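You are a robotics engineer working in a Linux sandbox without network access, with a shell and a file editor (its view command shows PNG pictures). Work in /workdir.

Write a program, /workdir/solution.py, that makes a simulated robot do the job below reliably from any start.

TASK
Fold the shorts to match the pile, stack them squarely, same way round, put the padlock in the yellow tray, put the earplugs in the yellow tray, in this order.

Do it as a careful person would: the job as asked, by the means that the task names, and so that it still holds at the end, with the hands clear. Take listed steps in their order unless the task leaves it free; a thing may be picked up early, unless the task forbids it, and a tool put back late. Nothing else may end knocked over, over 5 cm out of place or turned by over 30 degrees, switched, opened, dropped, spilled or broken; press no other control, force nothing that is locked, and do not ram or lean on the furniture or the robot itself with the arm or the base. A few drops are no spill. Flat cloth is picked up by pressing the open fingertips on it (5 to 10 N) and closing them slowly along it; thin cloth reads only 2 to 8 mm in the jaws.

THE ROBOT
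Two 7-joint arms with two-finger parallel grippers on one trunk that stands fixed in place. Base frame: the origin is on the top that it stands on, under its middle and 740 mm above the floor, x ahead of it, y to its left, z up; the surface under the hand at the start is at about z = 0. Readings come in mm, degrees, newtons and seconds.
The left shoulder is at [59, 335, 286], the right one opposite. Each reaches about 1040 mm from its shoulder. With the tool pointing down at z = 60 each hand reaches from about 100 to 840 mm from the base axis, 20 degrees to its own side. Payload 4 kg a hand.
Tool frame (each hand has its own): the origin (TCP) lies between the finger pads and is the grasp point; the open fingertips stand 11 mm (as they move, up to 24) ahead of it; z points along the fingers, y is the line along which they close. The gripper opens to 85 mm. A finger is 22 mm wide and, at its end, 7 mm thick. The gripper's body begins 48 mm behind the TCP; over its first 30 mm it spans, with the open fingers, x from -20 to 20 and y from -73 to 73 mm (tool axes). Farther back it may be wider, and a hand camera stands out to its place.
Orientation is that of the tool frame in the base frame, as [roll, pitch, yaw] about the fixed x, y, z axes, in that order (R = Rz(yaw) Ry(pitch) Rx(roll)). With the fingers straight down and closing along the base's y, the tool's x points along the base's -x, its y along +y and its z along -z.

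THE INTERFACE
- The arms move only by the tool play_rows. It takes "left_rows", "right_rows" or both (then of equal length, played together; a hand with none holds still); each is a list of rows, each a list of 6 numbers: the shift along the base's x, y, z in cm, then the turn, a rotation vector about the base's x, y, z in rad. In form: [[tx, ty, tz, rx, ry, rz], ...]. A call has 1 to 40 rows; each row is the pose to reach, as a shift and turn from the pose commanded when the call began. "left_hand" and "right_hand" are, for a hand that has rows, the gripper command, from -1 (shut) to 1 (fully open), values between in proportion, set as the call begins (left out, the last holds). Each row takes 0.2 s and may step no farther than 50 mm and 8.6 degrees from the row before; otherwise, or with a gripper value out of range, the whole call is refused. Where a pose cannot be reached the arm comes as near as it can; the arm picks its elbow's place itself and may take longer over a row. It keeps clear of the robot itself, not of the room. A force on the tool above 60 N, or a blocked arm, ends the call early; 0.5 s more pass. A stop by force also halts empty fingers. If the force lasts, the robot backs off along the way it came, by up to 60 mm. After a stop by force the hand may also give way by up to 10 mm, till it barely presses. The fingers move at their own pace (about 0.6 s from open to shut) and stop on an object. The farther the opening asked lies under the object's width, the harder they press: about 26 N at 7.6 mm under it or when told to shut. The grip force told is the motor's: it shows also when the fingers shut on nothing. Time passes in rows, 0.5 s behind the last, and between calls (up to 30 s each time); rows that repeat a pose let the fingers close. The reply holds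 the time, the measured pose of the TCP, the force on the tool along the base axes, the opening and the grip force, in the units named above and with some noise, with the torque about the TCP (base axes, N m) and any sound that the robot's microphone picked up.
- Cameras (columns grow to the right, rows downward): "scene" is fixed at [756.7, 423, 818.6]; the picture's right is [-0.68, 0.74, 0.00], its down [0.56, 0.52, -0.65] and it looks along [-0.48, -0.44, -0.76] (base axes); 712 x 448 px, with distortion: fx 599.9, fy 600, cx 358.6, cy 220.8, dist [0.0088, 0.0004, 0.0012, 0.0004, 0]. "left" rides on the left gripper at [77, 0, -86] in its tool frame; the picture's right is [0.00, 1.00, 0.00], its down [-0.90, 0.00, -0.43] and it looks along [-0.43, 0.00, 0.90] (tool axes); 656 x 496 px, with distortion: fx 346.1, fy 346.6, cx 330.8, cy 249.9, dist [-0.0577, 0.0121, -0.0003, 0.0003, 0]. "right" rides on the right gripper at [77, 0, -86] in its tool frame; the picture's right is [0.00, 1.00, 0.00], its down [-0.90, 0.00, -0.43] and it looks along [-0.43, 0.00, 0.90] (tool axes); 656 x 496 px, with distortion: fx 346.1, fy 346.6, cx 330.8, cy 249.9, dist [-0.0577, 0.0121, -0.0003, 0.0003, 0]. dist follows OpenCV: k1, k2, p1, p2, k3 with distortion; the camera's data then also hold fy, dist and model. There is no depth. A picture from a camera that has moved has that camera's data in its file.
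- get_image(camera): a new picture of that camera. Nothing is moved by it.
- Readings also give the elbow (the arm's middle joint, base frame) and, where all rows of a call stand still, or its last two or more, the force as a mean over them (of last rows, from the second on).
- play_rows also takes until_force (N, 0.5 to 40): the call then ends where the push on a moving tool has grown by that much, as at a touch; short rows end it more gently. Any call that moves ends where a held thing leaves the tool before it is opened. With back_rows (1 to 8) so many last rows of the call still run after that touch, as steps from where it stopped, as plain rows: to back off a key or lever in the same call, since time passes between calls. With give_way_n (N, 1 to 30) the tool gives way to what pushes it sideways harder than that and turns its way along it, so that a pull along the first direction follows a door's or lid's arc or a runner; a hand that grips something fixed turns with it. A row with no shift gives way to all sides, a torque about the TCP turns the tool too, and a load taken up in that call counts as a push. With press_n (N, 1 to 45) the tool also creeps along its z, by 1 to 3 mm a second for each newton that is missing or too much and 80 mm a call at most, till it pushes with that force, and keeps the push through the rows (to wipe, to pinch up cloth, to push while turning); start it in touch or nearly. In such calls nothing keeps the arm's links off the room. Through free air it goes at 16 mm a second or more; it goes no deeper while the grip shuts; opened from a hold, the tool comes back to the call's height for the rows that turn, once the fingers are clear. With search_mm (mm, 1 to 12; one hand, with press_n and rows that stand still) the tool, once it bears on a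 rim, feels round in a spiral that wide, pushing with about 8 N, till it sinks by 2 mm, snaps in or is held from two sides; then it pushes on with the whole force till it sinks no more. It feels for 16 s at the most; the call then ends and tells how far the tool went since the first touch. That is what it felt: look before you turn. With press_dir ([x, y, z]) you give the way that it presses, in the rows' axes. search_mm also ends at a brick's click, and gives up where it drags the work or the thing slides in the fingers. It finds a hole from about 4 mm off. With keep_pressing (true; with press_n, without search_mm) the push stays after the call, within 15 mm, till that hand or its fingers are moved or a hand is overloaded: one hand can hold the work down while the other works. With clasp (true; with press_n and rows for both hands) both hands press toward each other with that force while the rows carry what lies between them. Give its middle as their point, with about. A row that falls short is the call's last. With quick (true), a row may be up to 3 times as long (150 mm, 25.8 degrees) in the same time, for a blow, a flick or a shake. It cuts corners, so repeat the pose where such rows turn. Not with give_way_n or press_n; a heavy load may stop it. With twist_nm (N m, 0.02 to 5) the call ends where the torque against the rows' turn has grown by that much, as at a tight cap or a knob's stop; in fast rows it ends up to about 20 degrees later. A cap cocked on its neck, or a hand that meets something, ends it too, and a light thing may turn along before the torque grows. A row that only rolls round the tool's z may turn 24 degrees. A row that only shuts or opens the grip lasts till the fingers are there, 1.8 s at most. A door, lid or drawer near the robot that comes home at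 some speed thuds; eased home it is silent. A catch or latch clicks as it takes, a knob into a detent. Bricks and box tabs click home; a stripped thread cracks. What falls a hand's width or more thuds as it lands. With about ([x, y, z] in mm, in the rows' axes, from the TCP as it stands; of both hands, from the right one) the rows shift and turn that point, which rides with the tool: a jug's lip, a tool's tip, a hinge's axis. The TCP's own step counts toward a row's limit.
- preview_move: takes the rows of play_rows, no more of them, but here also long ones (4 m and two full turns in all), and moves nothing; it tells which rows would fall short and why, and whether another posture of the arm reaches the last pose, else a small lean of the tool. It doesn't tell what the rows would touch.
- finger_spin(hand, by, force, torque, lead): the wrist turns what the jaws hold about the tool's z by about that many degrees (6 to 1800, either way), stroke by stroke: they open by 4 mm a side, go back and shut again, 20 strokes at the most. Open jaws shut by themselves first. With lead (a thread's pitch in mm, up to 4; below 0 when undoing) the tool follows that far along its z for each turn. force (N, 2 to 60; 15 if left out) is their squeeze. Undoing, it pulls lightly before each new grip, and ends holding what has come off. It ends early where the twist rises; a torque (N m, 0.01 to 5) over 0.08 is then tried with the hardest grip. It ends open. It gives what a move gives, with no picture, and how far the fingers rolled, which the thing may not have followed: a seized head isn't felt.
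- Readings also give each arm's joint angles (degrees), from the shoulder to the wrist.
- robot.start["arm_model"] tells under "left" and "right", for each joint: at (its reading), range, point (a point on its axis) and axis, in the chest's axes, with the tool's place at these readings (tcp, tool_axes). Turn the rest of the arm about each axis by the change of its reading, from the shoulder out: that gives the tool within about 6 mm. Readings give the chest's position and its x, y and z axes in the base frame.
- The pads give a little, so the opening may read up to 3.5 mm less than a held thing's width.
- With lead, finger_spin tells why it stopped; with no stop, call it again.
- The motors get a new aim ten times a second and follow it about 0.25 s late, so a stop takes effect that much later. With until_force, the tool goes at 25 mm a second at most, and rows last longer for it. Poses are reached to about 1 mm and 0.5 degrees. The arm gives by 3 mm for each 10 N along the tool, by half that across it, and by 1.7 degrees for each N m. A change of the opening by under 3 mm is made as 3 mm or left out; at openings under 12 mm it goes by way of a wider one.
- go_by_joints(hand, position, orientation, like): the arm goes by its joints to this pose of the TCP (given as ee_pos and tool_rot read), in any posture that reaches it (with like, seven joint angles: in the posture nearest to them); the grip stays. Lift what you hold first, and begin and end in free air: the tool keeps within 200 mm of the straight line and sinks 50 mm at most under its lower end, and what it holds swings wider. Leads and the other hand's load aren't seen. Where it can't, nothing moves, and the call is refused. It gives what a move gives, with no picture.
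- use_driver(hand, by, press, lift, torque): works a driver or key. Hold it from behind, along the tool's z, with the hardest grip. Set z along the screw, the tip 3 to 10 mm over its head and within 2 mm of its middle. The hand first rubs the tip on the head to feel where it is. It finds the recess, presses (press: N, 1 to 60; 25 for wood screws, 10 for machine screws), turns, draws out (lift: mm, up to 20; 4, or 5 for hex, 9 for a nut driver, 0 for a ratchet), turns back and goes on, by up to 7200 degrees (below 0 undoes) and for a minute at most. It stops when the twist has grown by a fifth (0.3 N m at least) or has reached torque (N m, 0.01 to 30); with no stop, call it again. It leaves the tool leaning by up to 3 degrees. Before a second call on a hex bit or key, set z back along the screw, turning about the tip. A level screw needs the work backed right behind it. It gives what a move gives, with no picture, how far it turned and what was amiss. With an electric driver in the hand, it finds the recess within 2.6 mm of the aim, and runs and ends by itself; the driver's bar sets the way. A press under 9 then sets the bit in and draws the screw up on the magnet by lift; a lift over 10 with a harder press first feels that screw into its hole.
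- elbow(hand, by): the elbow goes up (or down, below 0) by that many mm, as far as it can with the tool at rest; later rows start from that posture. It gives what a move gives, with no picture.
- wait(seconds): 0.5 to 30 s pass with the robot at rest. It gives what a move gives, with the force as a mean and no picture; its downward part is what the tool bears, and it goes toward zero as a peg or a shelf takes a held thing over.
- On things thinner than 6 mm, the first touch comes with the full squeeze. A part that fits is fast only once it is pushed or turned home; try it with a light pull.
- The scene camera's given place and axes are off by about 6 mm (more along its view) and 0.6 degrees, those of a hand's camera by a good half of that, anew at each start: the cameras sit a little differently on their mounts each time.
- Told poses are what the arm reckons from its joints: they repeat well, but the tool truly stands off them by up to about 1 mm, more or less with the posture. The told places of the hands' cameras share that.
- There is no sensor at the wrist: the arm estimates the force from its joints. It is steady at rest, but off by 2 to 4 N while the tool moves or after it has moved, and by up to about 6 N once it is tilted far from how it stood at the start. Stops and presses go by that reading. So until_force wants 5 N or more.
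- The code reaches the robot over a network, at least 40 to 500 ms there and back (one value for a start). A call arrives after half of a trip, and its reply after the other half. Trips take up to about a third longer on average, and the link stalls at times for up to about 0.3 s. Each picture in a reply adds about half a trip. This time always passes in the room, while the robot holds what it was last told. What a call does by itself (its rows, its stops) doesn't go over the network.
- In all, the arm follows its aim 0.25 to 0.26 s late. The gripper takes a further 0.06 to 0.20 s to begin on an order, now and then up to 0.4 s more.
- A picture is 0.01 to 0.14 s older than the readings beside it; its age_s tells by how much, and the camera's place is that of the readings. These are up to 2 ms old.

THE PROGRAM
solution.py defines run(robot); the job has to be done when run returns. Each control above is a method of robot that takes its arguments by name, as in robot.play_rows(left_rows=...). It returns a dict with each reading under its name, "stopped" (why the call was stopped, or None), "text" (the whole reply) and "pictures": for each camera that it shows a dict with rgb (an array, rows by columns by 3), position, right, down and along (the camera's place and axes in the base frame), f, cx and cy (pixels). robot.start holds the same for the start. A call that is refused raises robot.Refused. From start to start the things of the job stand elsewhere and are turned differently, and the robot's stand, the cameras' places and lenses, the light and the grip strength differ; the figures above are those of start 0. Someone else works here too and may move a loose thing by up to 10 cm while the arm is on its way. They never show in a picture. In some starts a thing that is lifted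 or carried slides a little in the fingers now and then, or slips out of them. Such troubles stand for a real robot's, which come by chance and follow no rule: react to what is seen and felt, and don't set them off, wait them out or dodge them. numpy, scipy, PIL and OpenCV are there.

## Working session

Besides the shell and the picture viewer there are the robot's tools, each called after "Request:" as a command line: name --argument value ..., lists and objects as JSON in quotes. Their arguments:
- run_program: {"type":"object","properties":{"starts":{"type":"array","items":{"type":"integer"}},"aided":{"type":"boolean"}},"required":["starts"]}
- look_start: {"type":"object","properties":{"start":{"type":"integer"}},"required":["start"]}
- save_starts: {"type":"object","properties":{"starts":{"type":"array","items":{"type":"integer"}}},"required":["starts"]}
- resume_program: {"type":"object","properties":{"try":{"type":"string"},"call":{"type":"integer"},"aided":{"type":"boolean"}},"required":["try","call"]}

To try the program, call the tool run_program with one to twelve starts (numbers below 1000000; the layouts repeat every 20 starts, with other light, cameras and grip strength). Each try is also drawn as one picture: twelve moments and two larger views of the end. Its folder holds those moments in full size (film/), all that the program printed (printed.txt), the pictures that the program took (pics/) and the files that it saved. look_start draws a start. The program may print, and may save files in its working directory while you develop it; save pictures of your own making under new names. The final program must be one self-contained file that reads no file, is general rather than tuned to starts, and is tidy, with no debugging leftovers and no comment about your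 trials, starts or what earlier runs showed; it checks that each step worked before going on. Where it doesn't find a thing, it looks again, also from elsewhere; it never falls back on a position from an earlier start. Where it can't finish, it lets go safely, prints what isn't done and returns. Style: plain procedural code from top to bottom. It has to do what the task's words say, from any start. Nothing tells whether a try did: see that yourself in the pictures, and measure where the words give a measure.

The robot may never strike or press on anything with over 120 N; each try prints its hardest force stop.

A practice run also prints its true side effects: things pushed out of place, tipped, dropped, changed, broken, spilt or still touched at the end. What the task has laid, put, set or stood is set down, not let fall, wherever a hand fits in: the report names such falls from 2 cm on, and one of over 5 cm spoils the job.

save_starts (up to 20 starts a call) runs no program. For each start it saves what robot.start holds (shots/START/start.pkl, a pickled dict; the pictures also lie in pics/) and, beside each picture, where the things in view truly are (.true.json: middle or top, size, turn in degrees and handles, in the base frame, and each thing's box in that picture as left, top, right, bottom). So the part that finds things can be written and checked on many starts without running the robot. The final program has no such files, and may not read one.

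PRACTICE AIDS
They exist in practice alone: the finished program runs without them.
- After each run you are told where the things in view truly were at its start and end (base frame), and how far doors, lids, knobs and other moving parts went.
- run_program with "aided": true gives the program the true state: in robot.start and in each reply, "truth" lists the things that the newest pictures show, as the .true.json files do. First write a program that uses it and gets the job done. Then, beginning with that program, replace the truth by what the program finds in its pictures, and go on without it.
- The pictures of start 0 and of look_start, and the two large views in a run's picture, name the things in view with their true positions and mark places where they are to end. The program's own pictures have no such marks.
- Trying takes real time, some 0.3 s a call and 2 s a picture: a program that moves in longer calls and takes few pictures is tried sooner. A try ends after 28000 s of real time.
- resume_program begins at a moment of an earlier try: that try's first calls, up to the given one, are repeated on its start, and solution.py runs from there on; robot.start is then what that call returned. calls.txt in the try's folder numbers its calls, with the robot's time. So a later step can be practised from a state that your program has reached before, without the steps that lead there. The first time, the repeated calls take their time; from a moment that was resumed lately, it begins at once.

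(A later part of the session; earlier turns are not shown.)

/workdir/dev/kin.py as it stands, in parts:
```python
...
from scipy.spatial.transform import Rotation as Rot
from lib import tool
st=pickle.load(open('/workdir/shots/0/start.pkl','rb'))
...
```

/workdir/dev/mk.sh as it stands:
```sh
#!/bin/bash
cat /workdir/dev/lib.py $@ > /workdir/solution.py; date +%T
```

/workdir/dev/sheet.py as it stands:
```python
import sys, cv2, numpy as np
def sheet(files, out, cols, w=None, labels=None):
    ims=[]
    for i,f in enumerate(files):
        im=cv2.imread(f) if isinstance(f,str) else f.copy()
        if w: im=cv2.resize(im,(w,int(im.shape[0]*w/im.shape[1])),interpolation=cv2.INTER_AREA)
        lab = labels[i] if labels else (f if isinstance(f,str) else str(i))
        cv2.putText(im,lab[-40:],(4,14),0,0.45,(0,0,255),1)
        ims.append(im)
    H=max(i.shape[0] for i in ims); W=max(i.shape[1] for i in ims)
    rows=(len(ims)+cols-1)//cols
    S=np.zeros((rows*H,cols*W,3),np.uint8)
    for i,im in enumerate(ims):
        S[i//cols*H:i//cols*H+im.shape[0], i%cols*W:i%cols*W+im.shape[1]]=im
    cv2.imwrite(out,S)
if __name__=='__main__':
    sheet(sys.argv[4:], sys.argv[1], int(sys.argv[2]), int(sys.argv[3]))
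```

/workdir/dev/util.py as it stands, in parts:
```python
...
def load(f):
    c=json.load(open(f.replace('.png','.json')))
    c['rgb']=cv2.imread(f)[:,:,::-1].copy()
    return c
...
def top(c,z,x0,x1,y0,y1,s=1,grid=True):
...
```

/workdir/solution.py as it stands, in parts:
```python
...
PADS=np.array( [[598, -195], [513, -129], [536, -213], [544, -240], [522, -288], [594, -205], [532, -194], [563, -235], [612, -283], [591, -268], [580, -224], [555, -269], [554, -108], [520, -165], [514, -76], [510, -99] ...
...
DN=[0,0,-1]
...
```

Request:
run_program --starts '[7,12,19,8]' --aided true

```text
start 7: the program ran to its end; ended at 61 s after 28 calls; force stops 0; side effects: none; picture: runs/008_start7/film.png
truly, at the start (base frame, mm): blue work shorts middle [372.0, 295.0, 3.0], its own corners (two of the hem, then the upper outer ends) [[610.0, -22.0, 7.0], [610.0, 612.0, 7.0], [130.0, 493.0, 7.0], [131.0, 100.0, 11.0]], the middle of its top edge [130.0, 295.0, 2.0], 100% lying open; padlock middle [563.0, -235.0, 9.0], turned 135.0 degrees; issue tray top [380.0, -95.0, 4.0], turned 90.0 degrees; earplugs middle [583.0, -117.0, 10.0], turned 100.0 degrees; yellow tray middle [380.0, -95.0, 13.0], turned 90.0 degrees
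truly, at the end (base frame, mm): blue work shorts middle [372.0, 421.0, 6.0], its own corners (two of the hem, then the upper outer ends) [[608.0, 548.0, 20.0], [608.0, 613.0, 3.0], [130.0, 490.0, 5.0], [139.0, 432.0, 30.0]], the middle of its top edge [131.0, 295.0, 2.0], 56% lying open; padlock middle [563.0, -235.0, 9.0], turned 135.0 degrees; issue tray top [380.0, -95.0, 4.0], turned 90.0 degrees; earplugs middle [583.0, -117.0, 10.0], turned 100.0 degrees; yellow tray middle [380.0, -95.0, 13.0], turned 90.0 degrees
, -1.4, 6.7] o10.1 g3.4 j[37, 58, 13, 67, -14, 56, -22] e[349, 121, 510] | r p[152.2, 135.0, 27.1] F[1.1, -4.2, 8.1] o10.4 g5.0 j[77, 44, -3, 100, 4, 36, -82] e[132, -49, 590]
#10 t34.8 close l p[590.7, 16.5, 25.8] F[0.4, -1.2, 7.1] o2.9 g5.2 j[37, 58, 13, 67, -14, 56, -22] e[349, 121, 510] | r p[152.3, 135.5, 27.2] F[1.2, -1.7, 7.0] o9.1 g20.3 j[77, 44, -3, 100, 4, 36, -82] e[129, -49, 590]
#11 pic left
#12 pic right
   TRUTH {'centre': [372.0, 295.0, 3.0], 'own_corners': [[602.0, 5.0, 12.0], [610.0, 613.0, 4.0], [130.0, 493.0, 5.0], [133.0, 121.0, 5.0]], 'top_z': 16.0, 'neck': [130.0, 294.0, 2.0], 'lies_open': 1.0}
#13 t41.3  l p[584.3, 297.0, 291.2] F[0.2, -0.3, -1.4] o2.9 g5.2 j[12, 31, 16, 68, -8, 82, 2] e[273, 289, 646] | r p[170.3, 288.4, 177.0] F[1.1, -0.4, 0.9] o8.7 g19.7 j[65, 41, -14, 76, -8, 50, -69] e[184, -82, 603]
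#14 pic left
#15 pic right
#16 pic scene
   TRUTH {'centre': [374.0, 359.0, 51.0], 'own_corners': [[603.0, 288.0, 256.0], [610.0, 613.0, 4.0], [130.0, 493.0, 5.0], [148.0, 283.0, 149.0]], 'top_z': 280.0, 'neck': [130.0, 294.0, 2.0], 'lies_open': 0.64}
#17 t47.8  l p[590.0, 567.6, 35.0] F[0.3, -0.8, 0.5] o2.9 g5.1 j[-17, 53, 14, 76, -14, 52, 34] e[380, 433, 537] | r p[161.6, 438.4, 32.8] F[2.0, -3.9, 4.1] o8.4 g20.1 j[59, 69, -27, 61, -17, 30, -51] e[266, 3, 438]
#18 pic left
#19 pic right
#20 pic scene
   TRUTH {'centre': [372.0, 422.0, 6.0], 'own_corners': [[607.0, 553.0, 15.0], [610.0, 613.0, 4.0], [130.0, 493.0, 5.0], [138.0, 438.0, 15.0]], 'top_z': 36.0, 'neck': [130.0, 295.0, 2.0], 'lies_open': 0.56}
#21 t50.9  l p[589.9, 567.5, 35.1] F[1.3, -0.2, 1.0] o45.6 g0.0 j[-17, 53, 14, 76, -14, 52, 34] e[380, 433, 537] | r p[161.5, 439.1, 34.4] F[2.1, -1.7, 3.1] o48.1 g0.0 j[59, 69, -27, 61, -17, 30, -51] e[266, 3, 439]
#22 t52.8  l p[589.9, 567.9, 95.1] F[1.4, 0.6, 0.0] o45.6 g0.0 j[-17, 48, 14, 74, -13, 59, 33] e[359, 425, 566] | r p[181.1, 403.9, 75.2] F[0.9, -0.9, -0.2] o46.4 g0.0 j[55, 63, -29, 68, -17, 31, -50] e[281, -29, 481]
#23 pic left
#24 pic right
#25 t57.1  r p[300.1, -100.3, 249.8] F[1.3, 0.7, -1.1] o85.1 g0.0 j[34, 7, -11, 110, 1, 62, -45] e[107, -305, 703]
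#26 t59.9  l p[329.6, 424.9, 349.7] F[1.9, -0.2, 0.1] o85.1 g0.1 j[-13, -18, 11, 116, -5, 63, 26] e[-65, 306, 687]
#27 pic left
#28 pic scene
   TRUTH {'centre': [372.0, 421.0, 6.0], 'own_corners': [[608.0, 548.0, 20.0], [608.0, 613.0, 3.0], [130.0, 490.0, 5.0], [139.0, 432.0, 30.0]], 'top_z': 31.0, 'neck': [131.0, 295.0, 2.0], 'lies_open': 0.56}
258.66896748542786

start 12: the program ran to its end; ended at 57 s after 25 calls; force stops 0; side effects: none; picture: runs/008_start12/film.png
truly, at the start (base frame, mm): blue work shorts middle [372.0, 295.0, 3.0], its own corners (two of the hem, then the upper outer ends) [[610.0, -22.0, 7.0], [610.0, 612.0, 7.0], [130.0, 493.0, 7.0], [131.0, 100.0, 11.0]], the middle of its top edge [130.0, 295.0, 2.0], 100% lying open; padlock middle [554.0, -108.0, 9.0], turned 1.0 degrees; issue tray top [380.0, -95.0, 4.0], turned 90.0 degrees; earplugs middle [403.0, -260.0, 10.0], turned 161.0 degrees; yellow tray middle [380.0, -95.0, 13.0], turned 90.0 degrees
truly, at the end (base frame, mm): blue work shorts middle [341.0, 366.0, 6.0], its own corners (two of the hem, then the upper outer ends) [[366.0, 54.0, 4.0], [602.0, 612.0, 7.0], [129.0, 480.0, 5.0], [131.0, 452.0, 30.0]], the middle of its top edge [130.0, 296.0, 6.0], 72% lying open; padlock middle [554.0, -108.0, 9.0], turned 1.0 degrees; issue tray top [380.0, -95.0, 4.0], turned 90.0 degrees; earplugs middle [403.0, -260.0, 10.0], turned 161.0 degrees; yellow tray middle [380.0, -95.0, 13.0], turned 90.0 degrees
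5.6 g0.1 j[39, 59, 16, 63, -16, 59, -23] e[344, 104, 499] | r p[152.4, 111.8, 26.5] F[0.2, 1.0, 1.1] o36.4 g0.1 j[76, 42, -4, 105, 5, 33, -83] e[135, -58, 598]
#5 pic left
#6 pic right
#7 t27.8 close l p[590.4, -6.6, 26.2] F[-1.1, 1.6, 7.6] o0.0 g32.8 j[39, 59, 16, 63, -16, 59, -23] e[344, 104, 498] | r p[152.4, 112.3, 27.5] F[1.1, 0.1, 6.3] o2.8 g40.6 j[76, 42, -4, 105, 5, 33, -83] e[133, -60, 600]
#8 pic left
#9 pic right
   TRUTH {'centre': [371.0, 292.0, 2.0], 'own_corners': [[609.0, -22.0, 5.0], [603.0, 612.0, 7.0], [129.0, 481.0, 9.0], [133.0, 112.0, 11.0]], 'top_z': 21.0, 'neck': [130.0, 294.0, 2.0], 'lies_open': 1.0}
#10 t35.0  l p[583.5, 295.4, 300.3] F[0.6, 0.6, 0.0] o0.0 g33.1 j[14, 31, 18, 67, -9, 83, 3] e[271, 285, 646] | r p[171.1, 287.6, 186.0] F[1.1, -0.1, -1.5] o2.8 g40.9 j[64, 41, -15, 75, -7, 52, -70] e[186, -87, 605]
#11 pic left
#12 pic right
#13 pic scene
   TRUTH {'centre': [351.0, 330.0, 20.0], 'own_corners': [[438.0, -3.0, 4.0], [603.0, 612.0, 7.0], [129.0, 482.0, 8.0], [149.0, 292.0, 175.0]], 'top_z': 183.0, 'neck': [130.0, 296.0, 2.0], 'lies_open': 0.8}
#14 t42.1  l p[590.6, 578.1, 34.9] F[-0.4, -0.3, 0.6] o0.0 g32.5 j[-17, 54, 17, 75, -17, 54, 37] e[384, 433, 531] | r p[160.7, 448.5, 33.3] F[0.2, -1.2, 5.5] o2.8 g41.1 j[60, 70, -28, 58, -16, 31, -52] e[263, 9, 432]
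#15 pic left
#16 pic right
#17 pic scene
   TRUTH {'centre': [341.0, 368.0, 6.0], 'own_corners': [[366.0, 54.0, 4.0], [603.0, 612.0, 8.0], [130.0, 484.0, 6.0], [137.0, 455.0, 27.0]], 'top_z': 33.0, 'neck': [129.0, 296.0, 4.0], 'lies_open': 0.72}
#18 t46.1  l p[590.3, 577.9, 34.9] F[-0.4, -0.3, 0.2] o45.6 g0.0 j[-16, 54, 17, 75, -17, 54, 37] e[385, 431, 532] | r p[160.5, 449.3, 36.7] F[0.3, 0.4, 2.5] o46.0 g0.2 j[60, 70, -27, 58, -16, 31, -53] e[260, 8, 434]
#19 t47.9  l p[590.6, 577.8, 95.4] F[0.4, 0.4, -0.3] o45.6 g0.0 j[-16, 49, 18, 73, -15, 60, 36] e[363, 423, 561] | r p[181.3, 414.3, 75.3] F[1.5, 0.7, 0.3] o45.6 g0.1 j[55, 64, -29, 65, -16, 32, -52] e[279, -24, 474]
#20 pic left
#21 pic right
#22 t52.6  r p[300.2, -100.6, 250.3] F[0.1, 0.3, -1.0] o85.2 g0.0 j[34, 8, -11, 110, 2, 63, -45] e[108, -305, 703]
#23 t56.2  l p[330.5, 425.8, 349.7] F[1.5, 0.8, -0.7] o85.2 g0.2 j[-10, -18, 13, 116, -4, 63, 25] e[-64, 312, 688]
#24 pic left
#25 pic scene
   TRUTH {'centre': [341.0, 366.0, 6.0], 'own_corners': [[366.0, 54.0, 4.0], [602.0, 612.0, 7.0], [129.0, 480.0, 5.0], [131.0, 452.0, 30.0]], 'top_z': 38.0, 'neck': [130.0, 296.0, 6.0], 'lies_open': 0.72}
217.4780833721161

start 19: the program ran to its end; ended at 58 s after 25 calls; force stops 0; side effects: none; picture: runs/008_start19/film.png
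truly, at the start (base frame, mm): blue work shorts middle [372.0, 295.0, 3.0], its own corners (two of the hem, then the upper outer ends) [[610.0, -22.0, 7.0], [610.0, 612.0, 7.0], [130.0, 493.0, 7.0], [131.0, 100.0, 11.0]], the middle of its top edge [130.0, 295.0, 2.0], 100% lying open; padlock middle [513.0, -200.0, 9.0], turned -44.0 degrees; issue tray top [380.0, -95.0, 4.0], turned 90.0 degrees; earplugs middle [518.0, -95.0, 10.0], turned -21.0 degrees; yellow tray middle [380.0, -95.0, 13.0], turned 90.0 degrees
truly, at the end (base frame, mm): blue work shorts middle [343.0, 370.0, 6.0], its own corners (two of the hem, then the upper outer ends) [[369.0, 58.0, 5.0], [606.0, 612.0, 4.0], [128.0, 487.0, 4.0], [130.0, 449.0, 23.0]], the middle of its top edge [130.0, 303.0, 18.0], 71% lying open; padlock middle [513.0, -200.0, 9.0], turned -44.0 degrees; issue tray top [380.0, -95.0, 4.0], turned 90.0 degrees; earplugs middle [518.0, -95.0, 10.0], turned -21.0 degrees; yellow tray middle [380.0, -95.0, 13.0], turned 90.0 degrees
8.3 g0.0 j[62, 46, -7, 98, -15, 44, -56] e[207, -65, 577]
#5 pic left
#6 pic right
#7 t28.1 close l p[590.7, -0.9, 27.1] F[0.8, 1.9, 7.2] o6.6 g17.0 j[38, 59, 14, 64, -14, 58, -24] e[346, 110, 503] | r p[160.0, 117.7, 30.0] F[1.5, 0.3, 7.4] o4.9 g29.5 j[62, 46, -8, 98, -15, 44, -56] e[208, -65, 578]
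#8 pic left
#9 pic right
   TRUTH {'centre': [371.0, 291.0, 2.0], 'own_corners': [[608.0, -21.0, 5.0], [606.0, 612.0, 5.0], [128.0, 487.0, 5.0], [134.0, 104.0, 5.0]], 'top_z': 18.0, 'neck': [130.0, 288.0, 2.0], 'lies_open': 1.0}
#10 t31.3  l p[588.1, 35.7, 85.7] F[-1.3, 0.1, -0.8] o0.0 g23.9 j[36, 52, 14, 67, -13, 62, -20] e[332, 139, 543] | r p[158.8, 129.6, 30.8] F[1.1, -1.3, 3.4] o4.9 g29.8 j[63, 47, -7, 96, -15, 45, -57] e[204, -58, 573] stopped in row 4 (left hand): the held thing left the tool; the commanded pose is now the measured one
#11 pic left
#12 pic right
#13 pic scene
   TRUTH {'centre': [370.0, 293.0, 2.0], 'own_corners': [[602.0, -26.0, 4.0], [606.0, 612.0, 4.0], [128.0, 487.0, 5.0], [133.0, 117.0, 5.0]], 'top_z': 19.0, 'neck': [130.0, 289.0, 2.0], 'lies_open': 1.0}
#14 t41.4  l p[589.9, 576.9, 34.7] F[1.1, 0.7, -3.4] o0.0 g24.5 j[-17, 54, 15, 75, -15, 53, 35] e[383, 435, 534] | r p[160.7, 447.4, 34.1] F[2.2, -3.3, 8.8] o3.8 g30.0 j[62, 69, -21, 59, -28, 32, -45] e[247, 14, 441]
#15 pic left
#16 pic right
#17 pic scene
   TRUTH {'centre': [343.0, 371.0, 6.0], 'own_corners': [[369.0, 58.0, 5.0], [606.0, 612.0, 5.0], [129.0, 489.0, 4.0], [133.0, 452.0, 9.0]], 'top_z': 26.0, 'neck': [130.0, 303.0, 16.0], 'lies_open': 0.71}
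#18 t46.2  l p[590.0, 577.5, 34.7] F[1.7, -0.7, -1.5] o38.1 g0.1 j[-18, 54, 15, 75, -15, 53, 36] e[382, 438, 534] | r p[160.8, 447.6, 38.5] F[0.6, -1.5, 4.1] o38.8 g0.1 j[62, 68, -21, 59, -28, 32, -45] e[246, 13, 443]
#19 t48.1  l p[589.7, 577.0, 95.4] F[0.6, 0.6, -0.5] o38.1 g0.1 j[-17, 49, 16, 73, -14, 60, 34] e[361, 429, 562] | r p[180.8, 412.4, 73.6] F[0.7, -2.0, 1.9] o38.1 g0.1 j[58, 62, -22, 66, -28, 33, -44] e[261, -18, 483]
#20 pic left
#21 pic right
#22 t53.7  r p[300.5, -99.0, 250.0] F[0.4, 0.9, 1.2] o85.0 g0.0 j[43, 8, -1, 110, 0, 63, -44] e[104, -296, 703]
#23 t56.8  l p[329.7, 425.2, 349.8] F[1.7, 0.3, -2.0] o85.0 g0.1 j[-13, -18, 12, 116, -5, 63, 26] e[-64, 308, 686]
#24 pic left
#25 pic scene
   TRUTH {'centre': [343.0, 370.0, 6.0], 'own_corners': [[369.0, 58.0, 5.0], [606.0, 612.0, 4.0], [128.0, 487.0, 4.0], [130.0, 449.0, 23.0]], 'top_z': 32.0, 'neck': [130.0, 303.0, 18.0], 'lies_open': 0.71}
240.00733757019043

start 8: the program ran to its end; ended at 46 s after 25 calls; force stops 0; side effects: none; picture: runs/008_start8/film.png
truly, at the start (base frame, mm): blue work shorts middle [372.0, 95.0, 3.0], its own corners (two of the hem, then the upper outer ends) [[610.0, -222.0, 7.0], [610.0, 412.0, 7.0], [130.0, 293.0, 7.0], [131.0, -100.0, 11.0]], the middle of its top edge [130.0, 95.0, 2.0], 100% lying open; padlock middle [612.0, -283.0, 9.0], turned -137.0 degrees; issue tray top [380.0, -295.0, 4.0], turned 90.0 degrees; earplugs middle [512.0, -266.0, 10.0], turned 79.0 degrees; yellow tray middle [380.0, -295.0, 13.0], turned 90.0 degrees
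truly, at the end (base frame, mm): blue work shorts middle [370.0, 217.0, 6.0], its own corners (two of the hem, then the upper outer ends) [[605.0, 349.0, 17.0], [606.0, 412.0, 3.0], [130.0, 282.0, 6.0], [137.0, 227.0, 26.0]], the middle of its top edge [132.0, 92.0, 2.0], 55% lying open; padlock middle [612.0, -283.0, 9.0], turned -137.0 degrees; issue tray top [380.0, -295.0, 4.0], turned 90.0 degrees; earplugs middle [512.0, -266.0, 10.0], turned 79.0 degrees; yellow tray middle [380.0, -295.0, 13.0], turned 90.0 degrees
2.9] o35.7 g0.0 j[56, 70, 23, 41, -12, 61, -45] e[283, 3, 427] | r p[151.6, -78.3, 29.3] F[-0.1, 0.0, 1.7] o36.5 g0.1 j[63, 31, -9, 139, 25, 11, -95] e[164, -140, 647]
#5 pic left
#6 pic right
#7 t23.5 close l p[585.1, -196.1, 28.9] F[-0.3, 4.4, 7.4] o2.3 g35.3 j[56, 70, 23, 42, -12, 60, -45] e[283, 2, 430] | r p[151.7, -78.7, 27.8] F[2.7, -0.7, 6.9] o3.0 g8.8 j[63, 31, -8, 139, 25, 11, -96] e[163, -137, 645]
#8 pic left
#9 pic right
   TRUTH {'centre': [372.0, 91.0, 3.0], 'own_corners': [[606.0, -211.0, 10.0], [607.0, 412.0, 5.0], [131.0, 289.0, 6.0], [132.0, -90.0, 6.0]], 'top_z': 16.0, 'neck': [132.0, 93.0, 2.0], 'lies_open': 1.0}
#10 t29.7  l p[580.2, 94.6, 290.4] F[-0.4, 1.0, 0.2] o2.3 g35.1 j[37, 33, 20, 66, -9, 76, -18] e[249, 196, 638] | r p[172.2, 93.3, 178.6] F[-0.2, 1.2, -0.3] o2.7 g8.9 j[44, 29, -33, 101, 4, 52, -76] e[208, -197, 656]
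#11 pic left
#12 pic right
#13 pic scene
   TRUTH {'centre': [375.0, 157.0, 51.0], 'own_corners': [[598.0, 80.0, 255.0], [607.0, 412.0, 5.0], [131.0, 289.0, 6.0], [147.0, 87.0, 151.0]], 'top_z': 276.0, 'neck': [132.0, 92.0, 2.0], 'lies_open': 0.63}
#14 t35.6  l p[590.2, 367.9, 35.1] F[-1.6, -0.9, 1.0] o2.3 g35.1 j[6, 48, 17, 89, -18, 45, 19] e[373, 303, 565] | r p[159.2, 246.2, 34.2] F[0.6, 2.7, 2.4] o3.0 g9.5 j[52, 57, -30, 81, 4, 43, -72] e[281, -54, 514]
#15 pic left
#16 pic right
#17 pic scene
   TRUTH {'centre': [372.0, 220.0, 6.0], 'own_corners': [[605.0, 354.0, 15.0], [607.0, 412.0, 3.0], [131.0, 287.0, 6.0], [136.0, 239.0, 18.0]], 'top_z': 34.0, 'neck': [132.0, 92.0, 2.0], 'lies_open': 0.54}
#18 t37.7  l p[590.3, 368.2, 35.2] F[0.9, 0.8, 0.9] o46.4 g0.0 j[6, 48, 17, 88, -18, 46, 18] e[375, 301, 563] | r p[159.0, 246.4, 33.8] F[0.2, 1.5, 2.0] o46.4 g0.1 j[52, 58, -30, 80, 4, 44, -72] e[281, -54, 513]
#19 t39.3  l p[590.8, 368.0, 95.6] F[1.3, 0.7, 0.0] o46.4 g0.1 j[7, 43, 19, 86, -16, 54, 16] e[347, 300, 591] | r p[180.3, 235.6, 89.4] F[-1.1, 2.2, -1.0] o46.4 g0.1 j[49, 53, -33, 79, 4, 50, -72] e[284, -84, 542]
#20 pic left
#21 pic right
#22 t42.5  r p[299.4, -100.6, 249.5] F[-3.3, 1.4, 0.7] o85.1 g0.0 j[17, 9, -30, 110, 5, 62, -49] e[120, -317, 702]
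#23 t45.2  l p[329.2, 225.3, 350.4] F[1.4, 1.1, 0.3] o85.1 g0.1 j[36, -16, 3, 115, 13, 64, -37] e[-32, 405, 690]
#24 pic left
#25 pic scene
   TRUTH {'centre': [370.0, 217.0, 6.0], 'own_corners': [[605.0, 349.0, 17.0], [606.0, 412.0, 3.0], [130.0, 282.0, 6.0], [137.0, 227.0, 26.0]], 'top_z': 27.0, 'neck': [132.0, 92.0, 2.0], 'lies_open': 0.55}
188.5953013896942
```

```bash
cd /workdir; head -12 runs/008_start7/printed.txt | cut -c1-250; python3 dev/sheet.py dev/s.jpg 4 490 $(ls runs/008_start7/pics/*.png | grep -v /000_) $(ls runs/008_start8/pics/*.png | tail -2)
```

```text
#1 t11.9 joints r p[152.4, 121.8, 153.2] F[0.9, -0.8, 0.1] o85.1 g0.0 j[75, 30, -4, 97, 3, 53, -80] e[119, -129, 651]
#2 t21.1 joints l p[589.6, 3.3, 153.1] F[1.4, -0.5, 0.3] o85.1 g0.1 j[38, 50, 15, 58, -12, 74, -24] e[320, 135, 553]
#3 t22.7  l p[591.1, 4.7, 35.8] F[0.6, 0.2, 1.7] o35.5 g0.0 j[38, 58, 14, 65, -13, 59, -24] e[346, 116, 508] | r p[151.4, 122.4, 34.7] F[1.4, -0.6, 0.1] o36.5 g0.1 j[77, 42, -3, 103, 4, 36, -82] e[130, -58, 600]
#4 t24.0 press l p[590.8, 4.7, 27.4] F[1.4, -0.1, -0.7] o35.5 g0.0 j[38, 58, 14, 65, -13, 58, -24] e[348, 115, 505] | r p[151.5, 122.4, 26.6] F[0.6, -0.9, 1.8] o36.9 g0.6 j[77, 43, -3, 103, 4, 34, -82] e[130, -54, 595]
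#5 pic left
#6 pic right
#7 t26.0 close l p[590.6, 9.2, 25.1] F[0.3, -0.4, 5.8] o26.4 g1.1 j[38, 58, 14, 66, -13, 57, -23] e[348, 115, 506] | r p[151.7, 127.1, 26.6] F[-0.1, -2.6, 7.9] o27.2 g1.6 j[77, 43, -3, 102, 4, 35, -82] e[129, -51, 594]
#8 t27.7 close l p[591.0, 12.7, 25.7] F[0.6, -1.9, 8.0] o18.4 g1.1 j[37, 58, 13, 66, -13, 57, -23] e[349, 118, 507] | r p[152.0, 131.4, 27.0] F[-1.0, -2.7, 8.6] o18.1 g0.6 j[76, 43, -3, 101, 4, 36, -82] e[132, -50, 592]
#9 t28.9 close l p[590.5, 15.7, 26.0] F[0.1, -1.4, 6.7] o10.1 g3.4 j[37, 58, 13, 67, -14, 56, -22] e[349, 121, 510] | r p[152.2, 135.0, 27.1] F[1.1, -4.2, 8.1] o10.4 g5.0 j[77, 44, -3, 100, 4, 36, -82] e[132, -49, 590]
#10 t34.8 close l p[590.7, 16.5, 25.8] F[0.4, -1.2, 7.1] o2.9 g5.2 j[37, 58, 13, 67, -14, 56, -22] e[349, 121, 510] | r p[152.3, 135.5, 27.2] F[1.2, -1.7, 7.0] o9.1 g20.3 j[77, 44, -3, 100, 4, 36, -82] e[129, -49, 590]
#11 pic left
#12 pic right
```

View /workdir/dev/s.jpg

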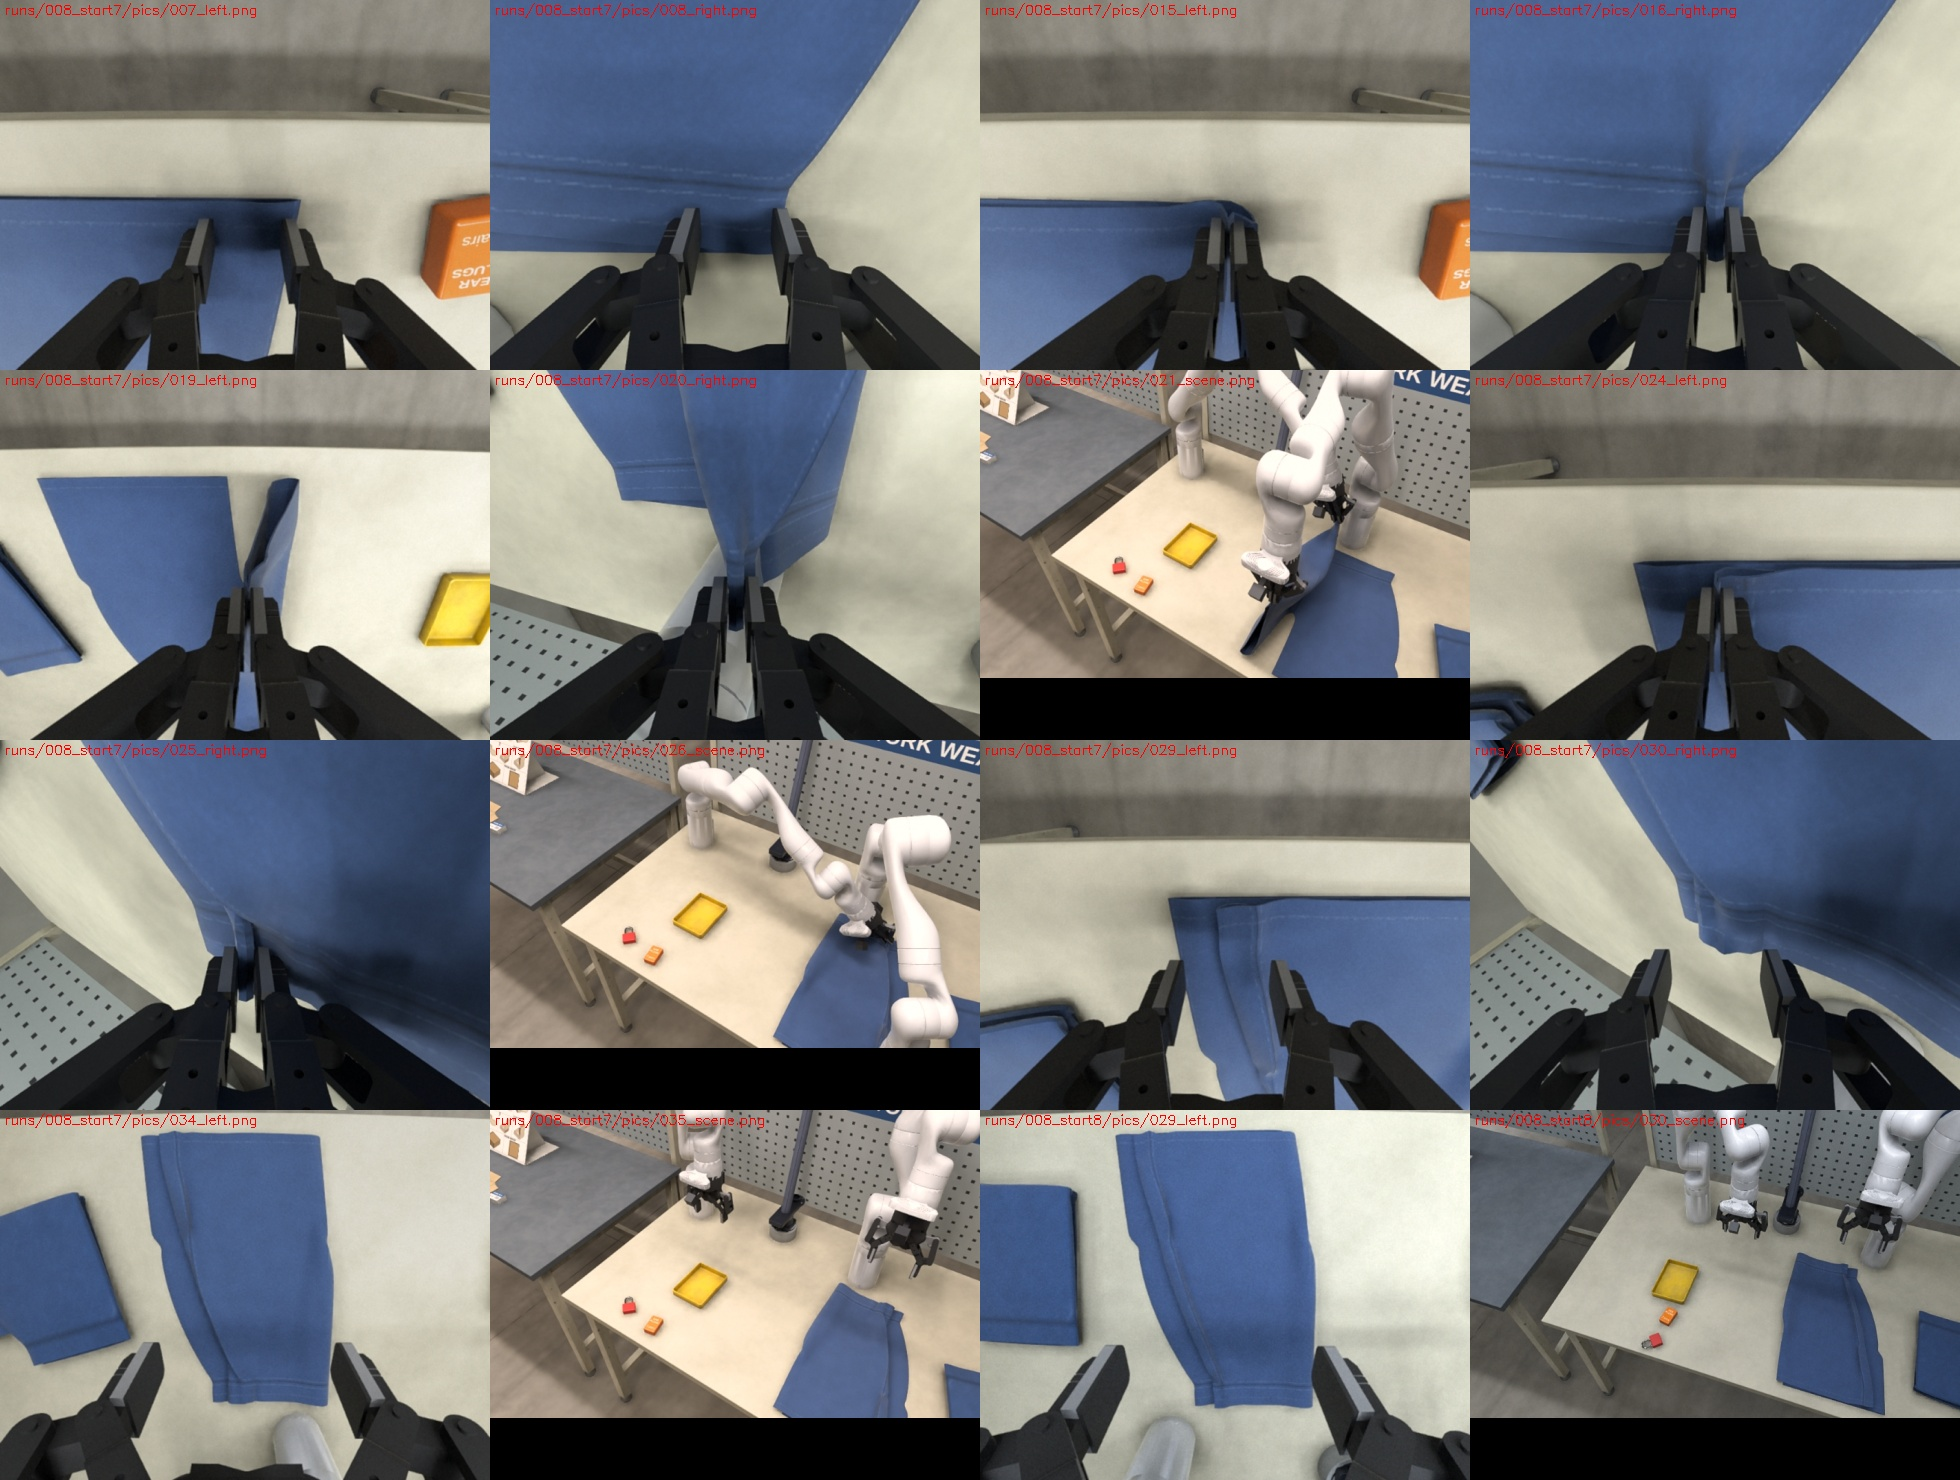

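```bash
cd /workdir/dev; python3 - <<'E'
from util import *
from sheet import sheet
d='../runs/008_start7/pics/'
def crop(f,x,y,w=260,h=200): return cv2.resize(cv2.imread(f)[y:y+h,x:x+w],None,fx=2,fy=2,interpolation=cv2.INTER_CUBIC)
def g(im): return (255*(im/255.)**.7).astype('u1')
ims=[g(crop(d+'015_left.png',200,200)),g(crop(d+'024_left.png',200,200)),g(crop(d+'029_left.png',220,190)),g(crop(d+'016_right.png',200,200)),g(crop(d+'025_right.png',200,200)),g(crop(d+'030_right.png',220,150))]
sheet(ims,'s1.png',3)
a=top(load(d+'034_left.png'),8,100,650,250,650,800/550)
cv2.imwrite('s.jpg',np.hstack([cv2.imread('s1.png')[:800],a[:800]]))
E
```

```text
(no output)
```

View /workdir/dev/s.jpg

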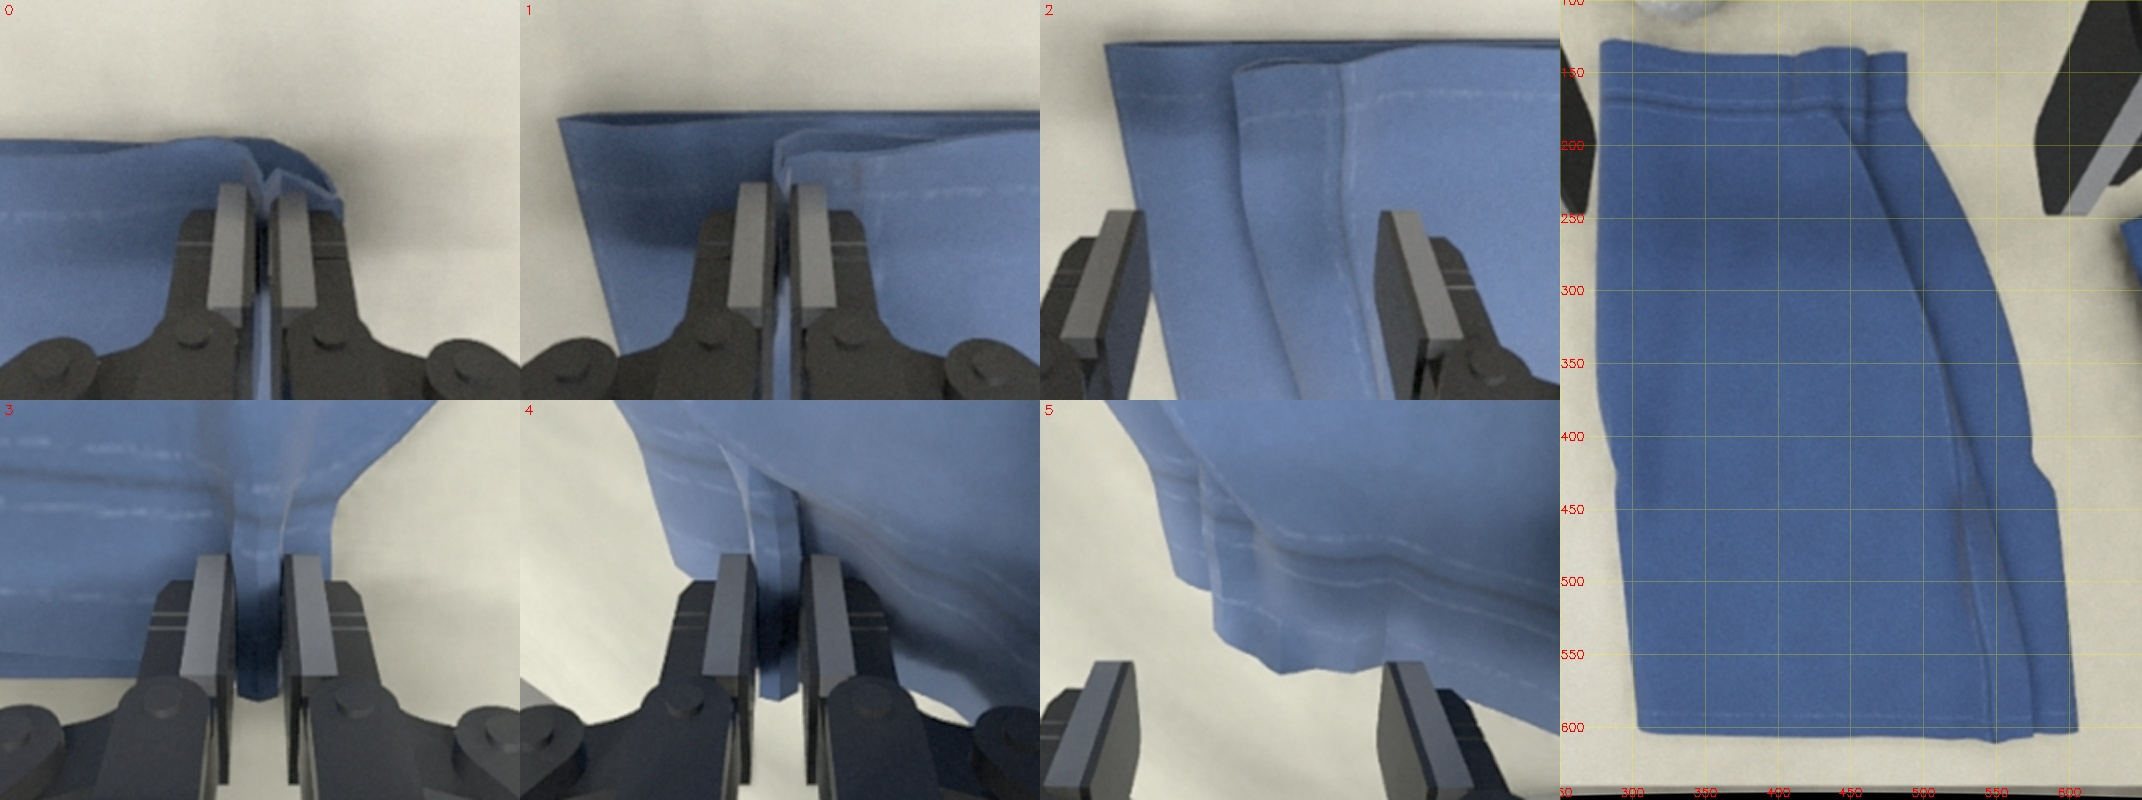

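```bash
cd /workdir; grep PADS= dev/lib.py > dev/pads.txt; cp dev/lib.py dev/lib_old.py; sed -i 's/from lib import/from lib_old import/' dev/kin.py; cat > dev/lib.py <<'E'
import numpy as np, time
from scipy.spatial.transform import Rotation as Rot
DOWN=Rot.from_euler('xyz',[180,0,180],degrees=True)
S={}; H=['left','right']; DN=[0,0,-1]; TIP=23
def log(*a):
    with open('log.txt','a') as f: print(*a,file=f)
def leanrot(ax,ay):
    return Rot.from_rotvec(np.radians([ay,-ax,0]))
def P(x,y,z,yaw=180,ax=0,ay=0): return np.array([x,y,z,yaw,ax,ay],float)
def tcp(q):
    R=leanrot(q[4],q[5])*Rot.from_euler('z',q[3],degrees=True)*DOWN
    return q[:3]-TIP*R.apply([0,0,1]),R
def init(robot):
    S['robot']=robot; S['r']=robot.start; S['n']=0; S['t0']=time.time(); open('log.txt','w').close()
def pose(h):
    r=S['r']; return np.array(r[h+'_ee_pos'],float),Rot.from_euler('xyz',r[h+'_tool_rot'],degrees=True)
def now(h):
    p,R=pose(h); d=R.apply([0,0,1]); s=np.hypot(d[0],d[1])
    ax,ay=d[:2]/max(s,1e-9)*np.degrees(np.arctan2(s,-d[2]))
    yaw=(leanrot(ax,ay).inv()*R*DOWN.inv()).as_euler('zyx',degrees=True)[0]
    return np.r_[p+TIP*d,yaw%360,ax,ay]
KNOWN=('t:','left_','right_','chest','left joints','right joints')
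def note(r,tag,hands):
    S['r']=r; S['n']+=1
    s=' | '.join(f"{h[0]} {np.round(now(h)[:3],1).tolist()} {np.round(now(h)[3:]).astype(int).tolist()} F{r[h+'_force']} o{r[h+'_opening']} g{r[h+'_gripper_force']} j{[int(round(a)) for a in r[h+'_joint angles']]} e{[int(a) for a in r[h+'_elbow']]}" for h in hands).replace(', ',',')
    extra=[l for l in r['text'].split('\n') if not l.startswith(KNOWN)]
    log(f"#{S['n']} t{r['t']} {tag} {s}",*extra)
    return r
def play(rows,tag='',grip=None,**kw):
    g={h+'_hand':float(np.clip(v/42.5-1,-1,1)) for h,v in (grip or {}).items()}
    return note(S['robot'].play_rows(**{h+'_rows':[[float(a) for a in row] for row in v] for h,v in rows.items()},**g,**kw),tag,list(rows))
def azim(h,q):
    p,R=tcp(q); w=p-310*R.apply([0,0,1])
    return np.degrees(np.arctan2(w[1]-(330 if h=='left' else -330),w[0]-60))
def path(ways,step=40,turn=7.5,tag='',grip=None,**kw):
    cur={h:now(h) for h in ways}; dense={h:[] for h in ways}
    ways={h:[np.array(q,float) for q in np.atleast_2d(v)] for h,v in ways.items()}
    for h in ways:
        q=ways[h][0]; d=(q[3]-cur[h][3]+180)%360-180
        if abs(d)>20:
            j=S['r'][h+'_joint angles'][6]*(-1 if h=='left' else 1)-(azim(h,q)-azim(h,cur[h]))
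            d=min((d,d-360,d+360),key=lambda e:abs(j+e))
        cur[h][3]=q[3]-d
    for i in range(len(next(iter(ways.values())))):
        n=1
        for h in ways:
            d=ways[h][i]-cur[h]; a=np.linalg.norm(d[3:])*1.1
            n=max(n,int(np.ceil((np.linalg.norm(d[:3])+TIP*np.radians(np.linalg.norm(d[4:])))/step)),int(np.ceil(a/turn)))
        for h in ways:
            dense[h]+=[tcp(cur[h]+(ways[h][i]-cur[h])*k/n) for k in range(1,n+1)]; cur[h]=ways[h][i]
    N=len(next(iter(dense.values())))
    for a in range(0,N,40):
        rows={}
        for h in ways:
            p0,R0=pose(h); rows[h]=[np.r_[(p-p0)/10,(R*R0.inv()).as_rotvec()] for p,R in dense[h][a:a+40]]
        r=play(rows,tag,grip,**kw)
        if r['stopped']: break
    return r
def go(h,q,grip=None,**kw): return path({h:q},grip=None if grip is None else {h:grip},**kw)
def still(hands,n=1,grip=None,tag='',**kw):
    if grip is not None and not isinstance(grip,dict): grip={h:grip for h in hands}
    return play({h:[[0.]*6]*n for h in hands},tag,grip,**kw)
def pic(*cams,tag=''):
    for c in cams:
        r=S['robot'].get_image(camera=c); S['n']+=1
        log(f"#{S['n']} pic {c} {tag}")
    return r
def truth(r=None,name='work shorts'):
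    r=r or S['r']
    return [t for t in r.get('truth',[]) if name in t['name']]
def show(r=None,tag=''):
    for t in truth(r): log('   TRUTH',tag,*[str(np.round(t[k]).astype(int).tolist()).replace(' ','') for k in('centre','own_corners','top_z','neck') if k in t])
def elbow(h,by): return note(S['robot'].elbow(hand=h,by=by),'elbow',[h])
def layout():
    c=truth(name='padlock')[0]['centre'][:2]
    return int(np.argmin(np.linalg.norm(PADS-c,axis=1)))
def done(): log('real',time.time()-S['t0'])
E
cat dev/pads.txt >> dev/lib.py
cat > dev/e3.py <<'E'
def run(robot):
    init(robot)
    yc=truth()[0]['centre'][1]; lay=layout()
    # opening, inset of outer pad, inward lean, force
    op,inset,lean,F={0:(36,-4,8,8),1:(36,-8,15,8),2:(36,2,0,10),7:(50,-6,6,8),12:(50,-20,10,8),14:(50,3,0,10),
      15:(65,-30,6,8),16:(24,-3,10,8),18:(36,-4,8,16),19:(36,3,8,8),5:(50,-6,-6,8),3:(36,-4,25,8)}[lay]
    log('VAR',op,inset,lean,F)
    W={'left':315,'right':197}; X={'left':588,'right':152}
    q={h:P(X[h],yc-W[h]+inset+op/2,8,180,0,lean) for h in H}
    path({h:q[h]+[0,0,100,0,0,0] for h in H},grip={h:op for h in H},step=48)
    path({h:q[h]+[0,0,-1+op/2*np.sin(np.radians(abs(lean)))-(op-30)*.1,0,0,0] for h in H},step=30)
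    still(H,6,press_n=F,press_dir=DN,tag='press'); pic(*H)
    still(H,2,grip=0,press_n=F,press_dir=DN,tag='close'); pic(*H)
    still(H,2,grip=0,tag='again')
    path({h:now(h)+[0,60,70,0,0,0] for h in H},step=15,tag='LIFT'); show(pic(*H))
    done()
E
dev/mk.sh dev/e3.py
```

```text
18:40:36
```

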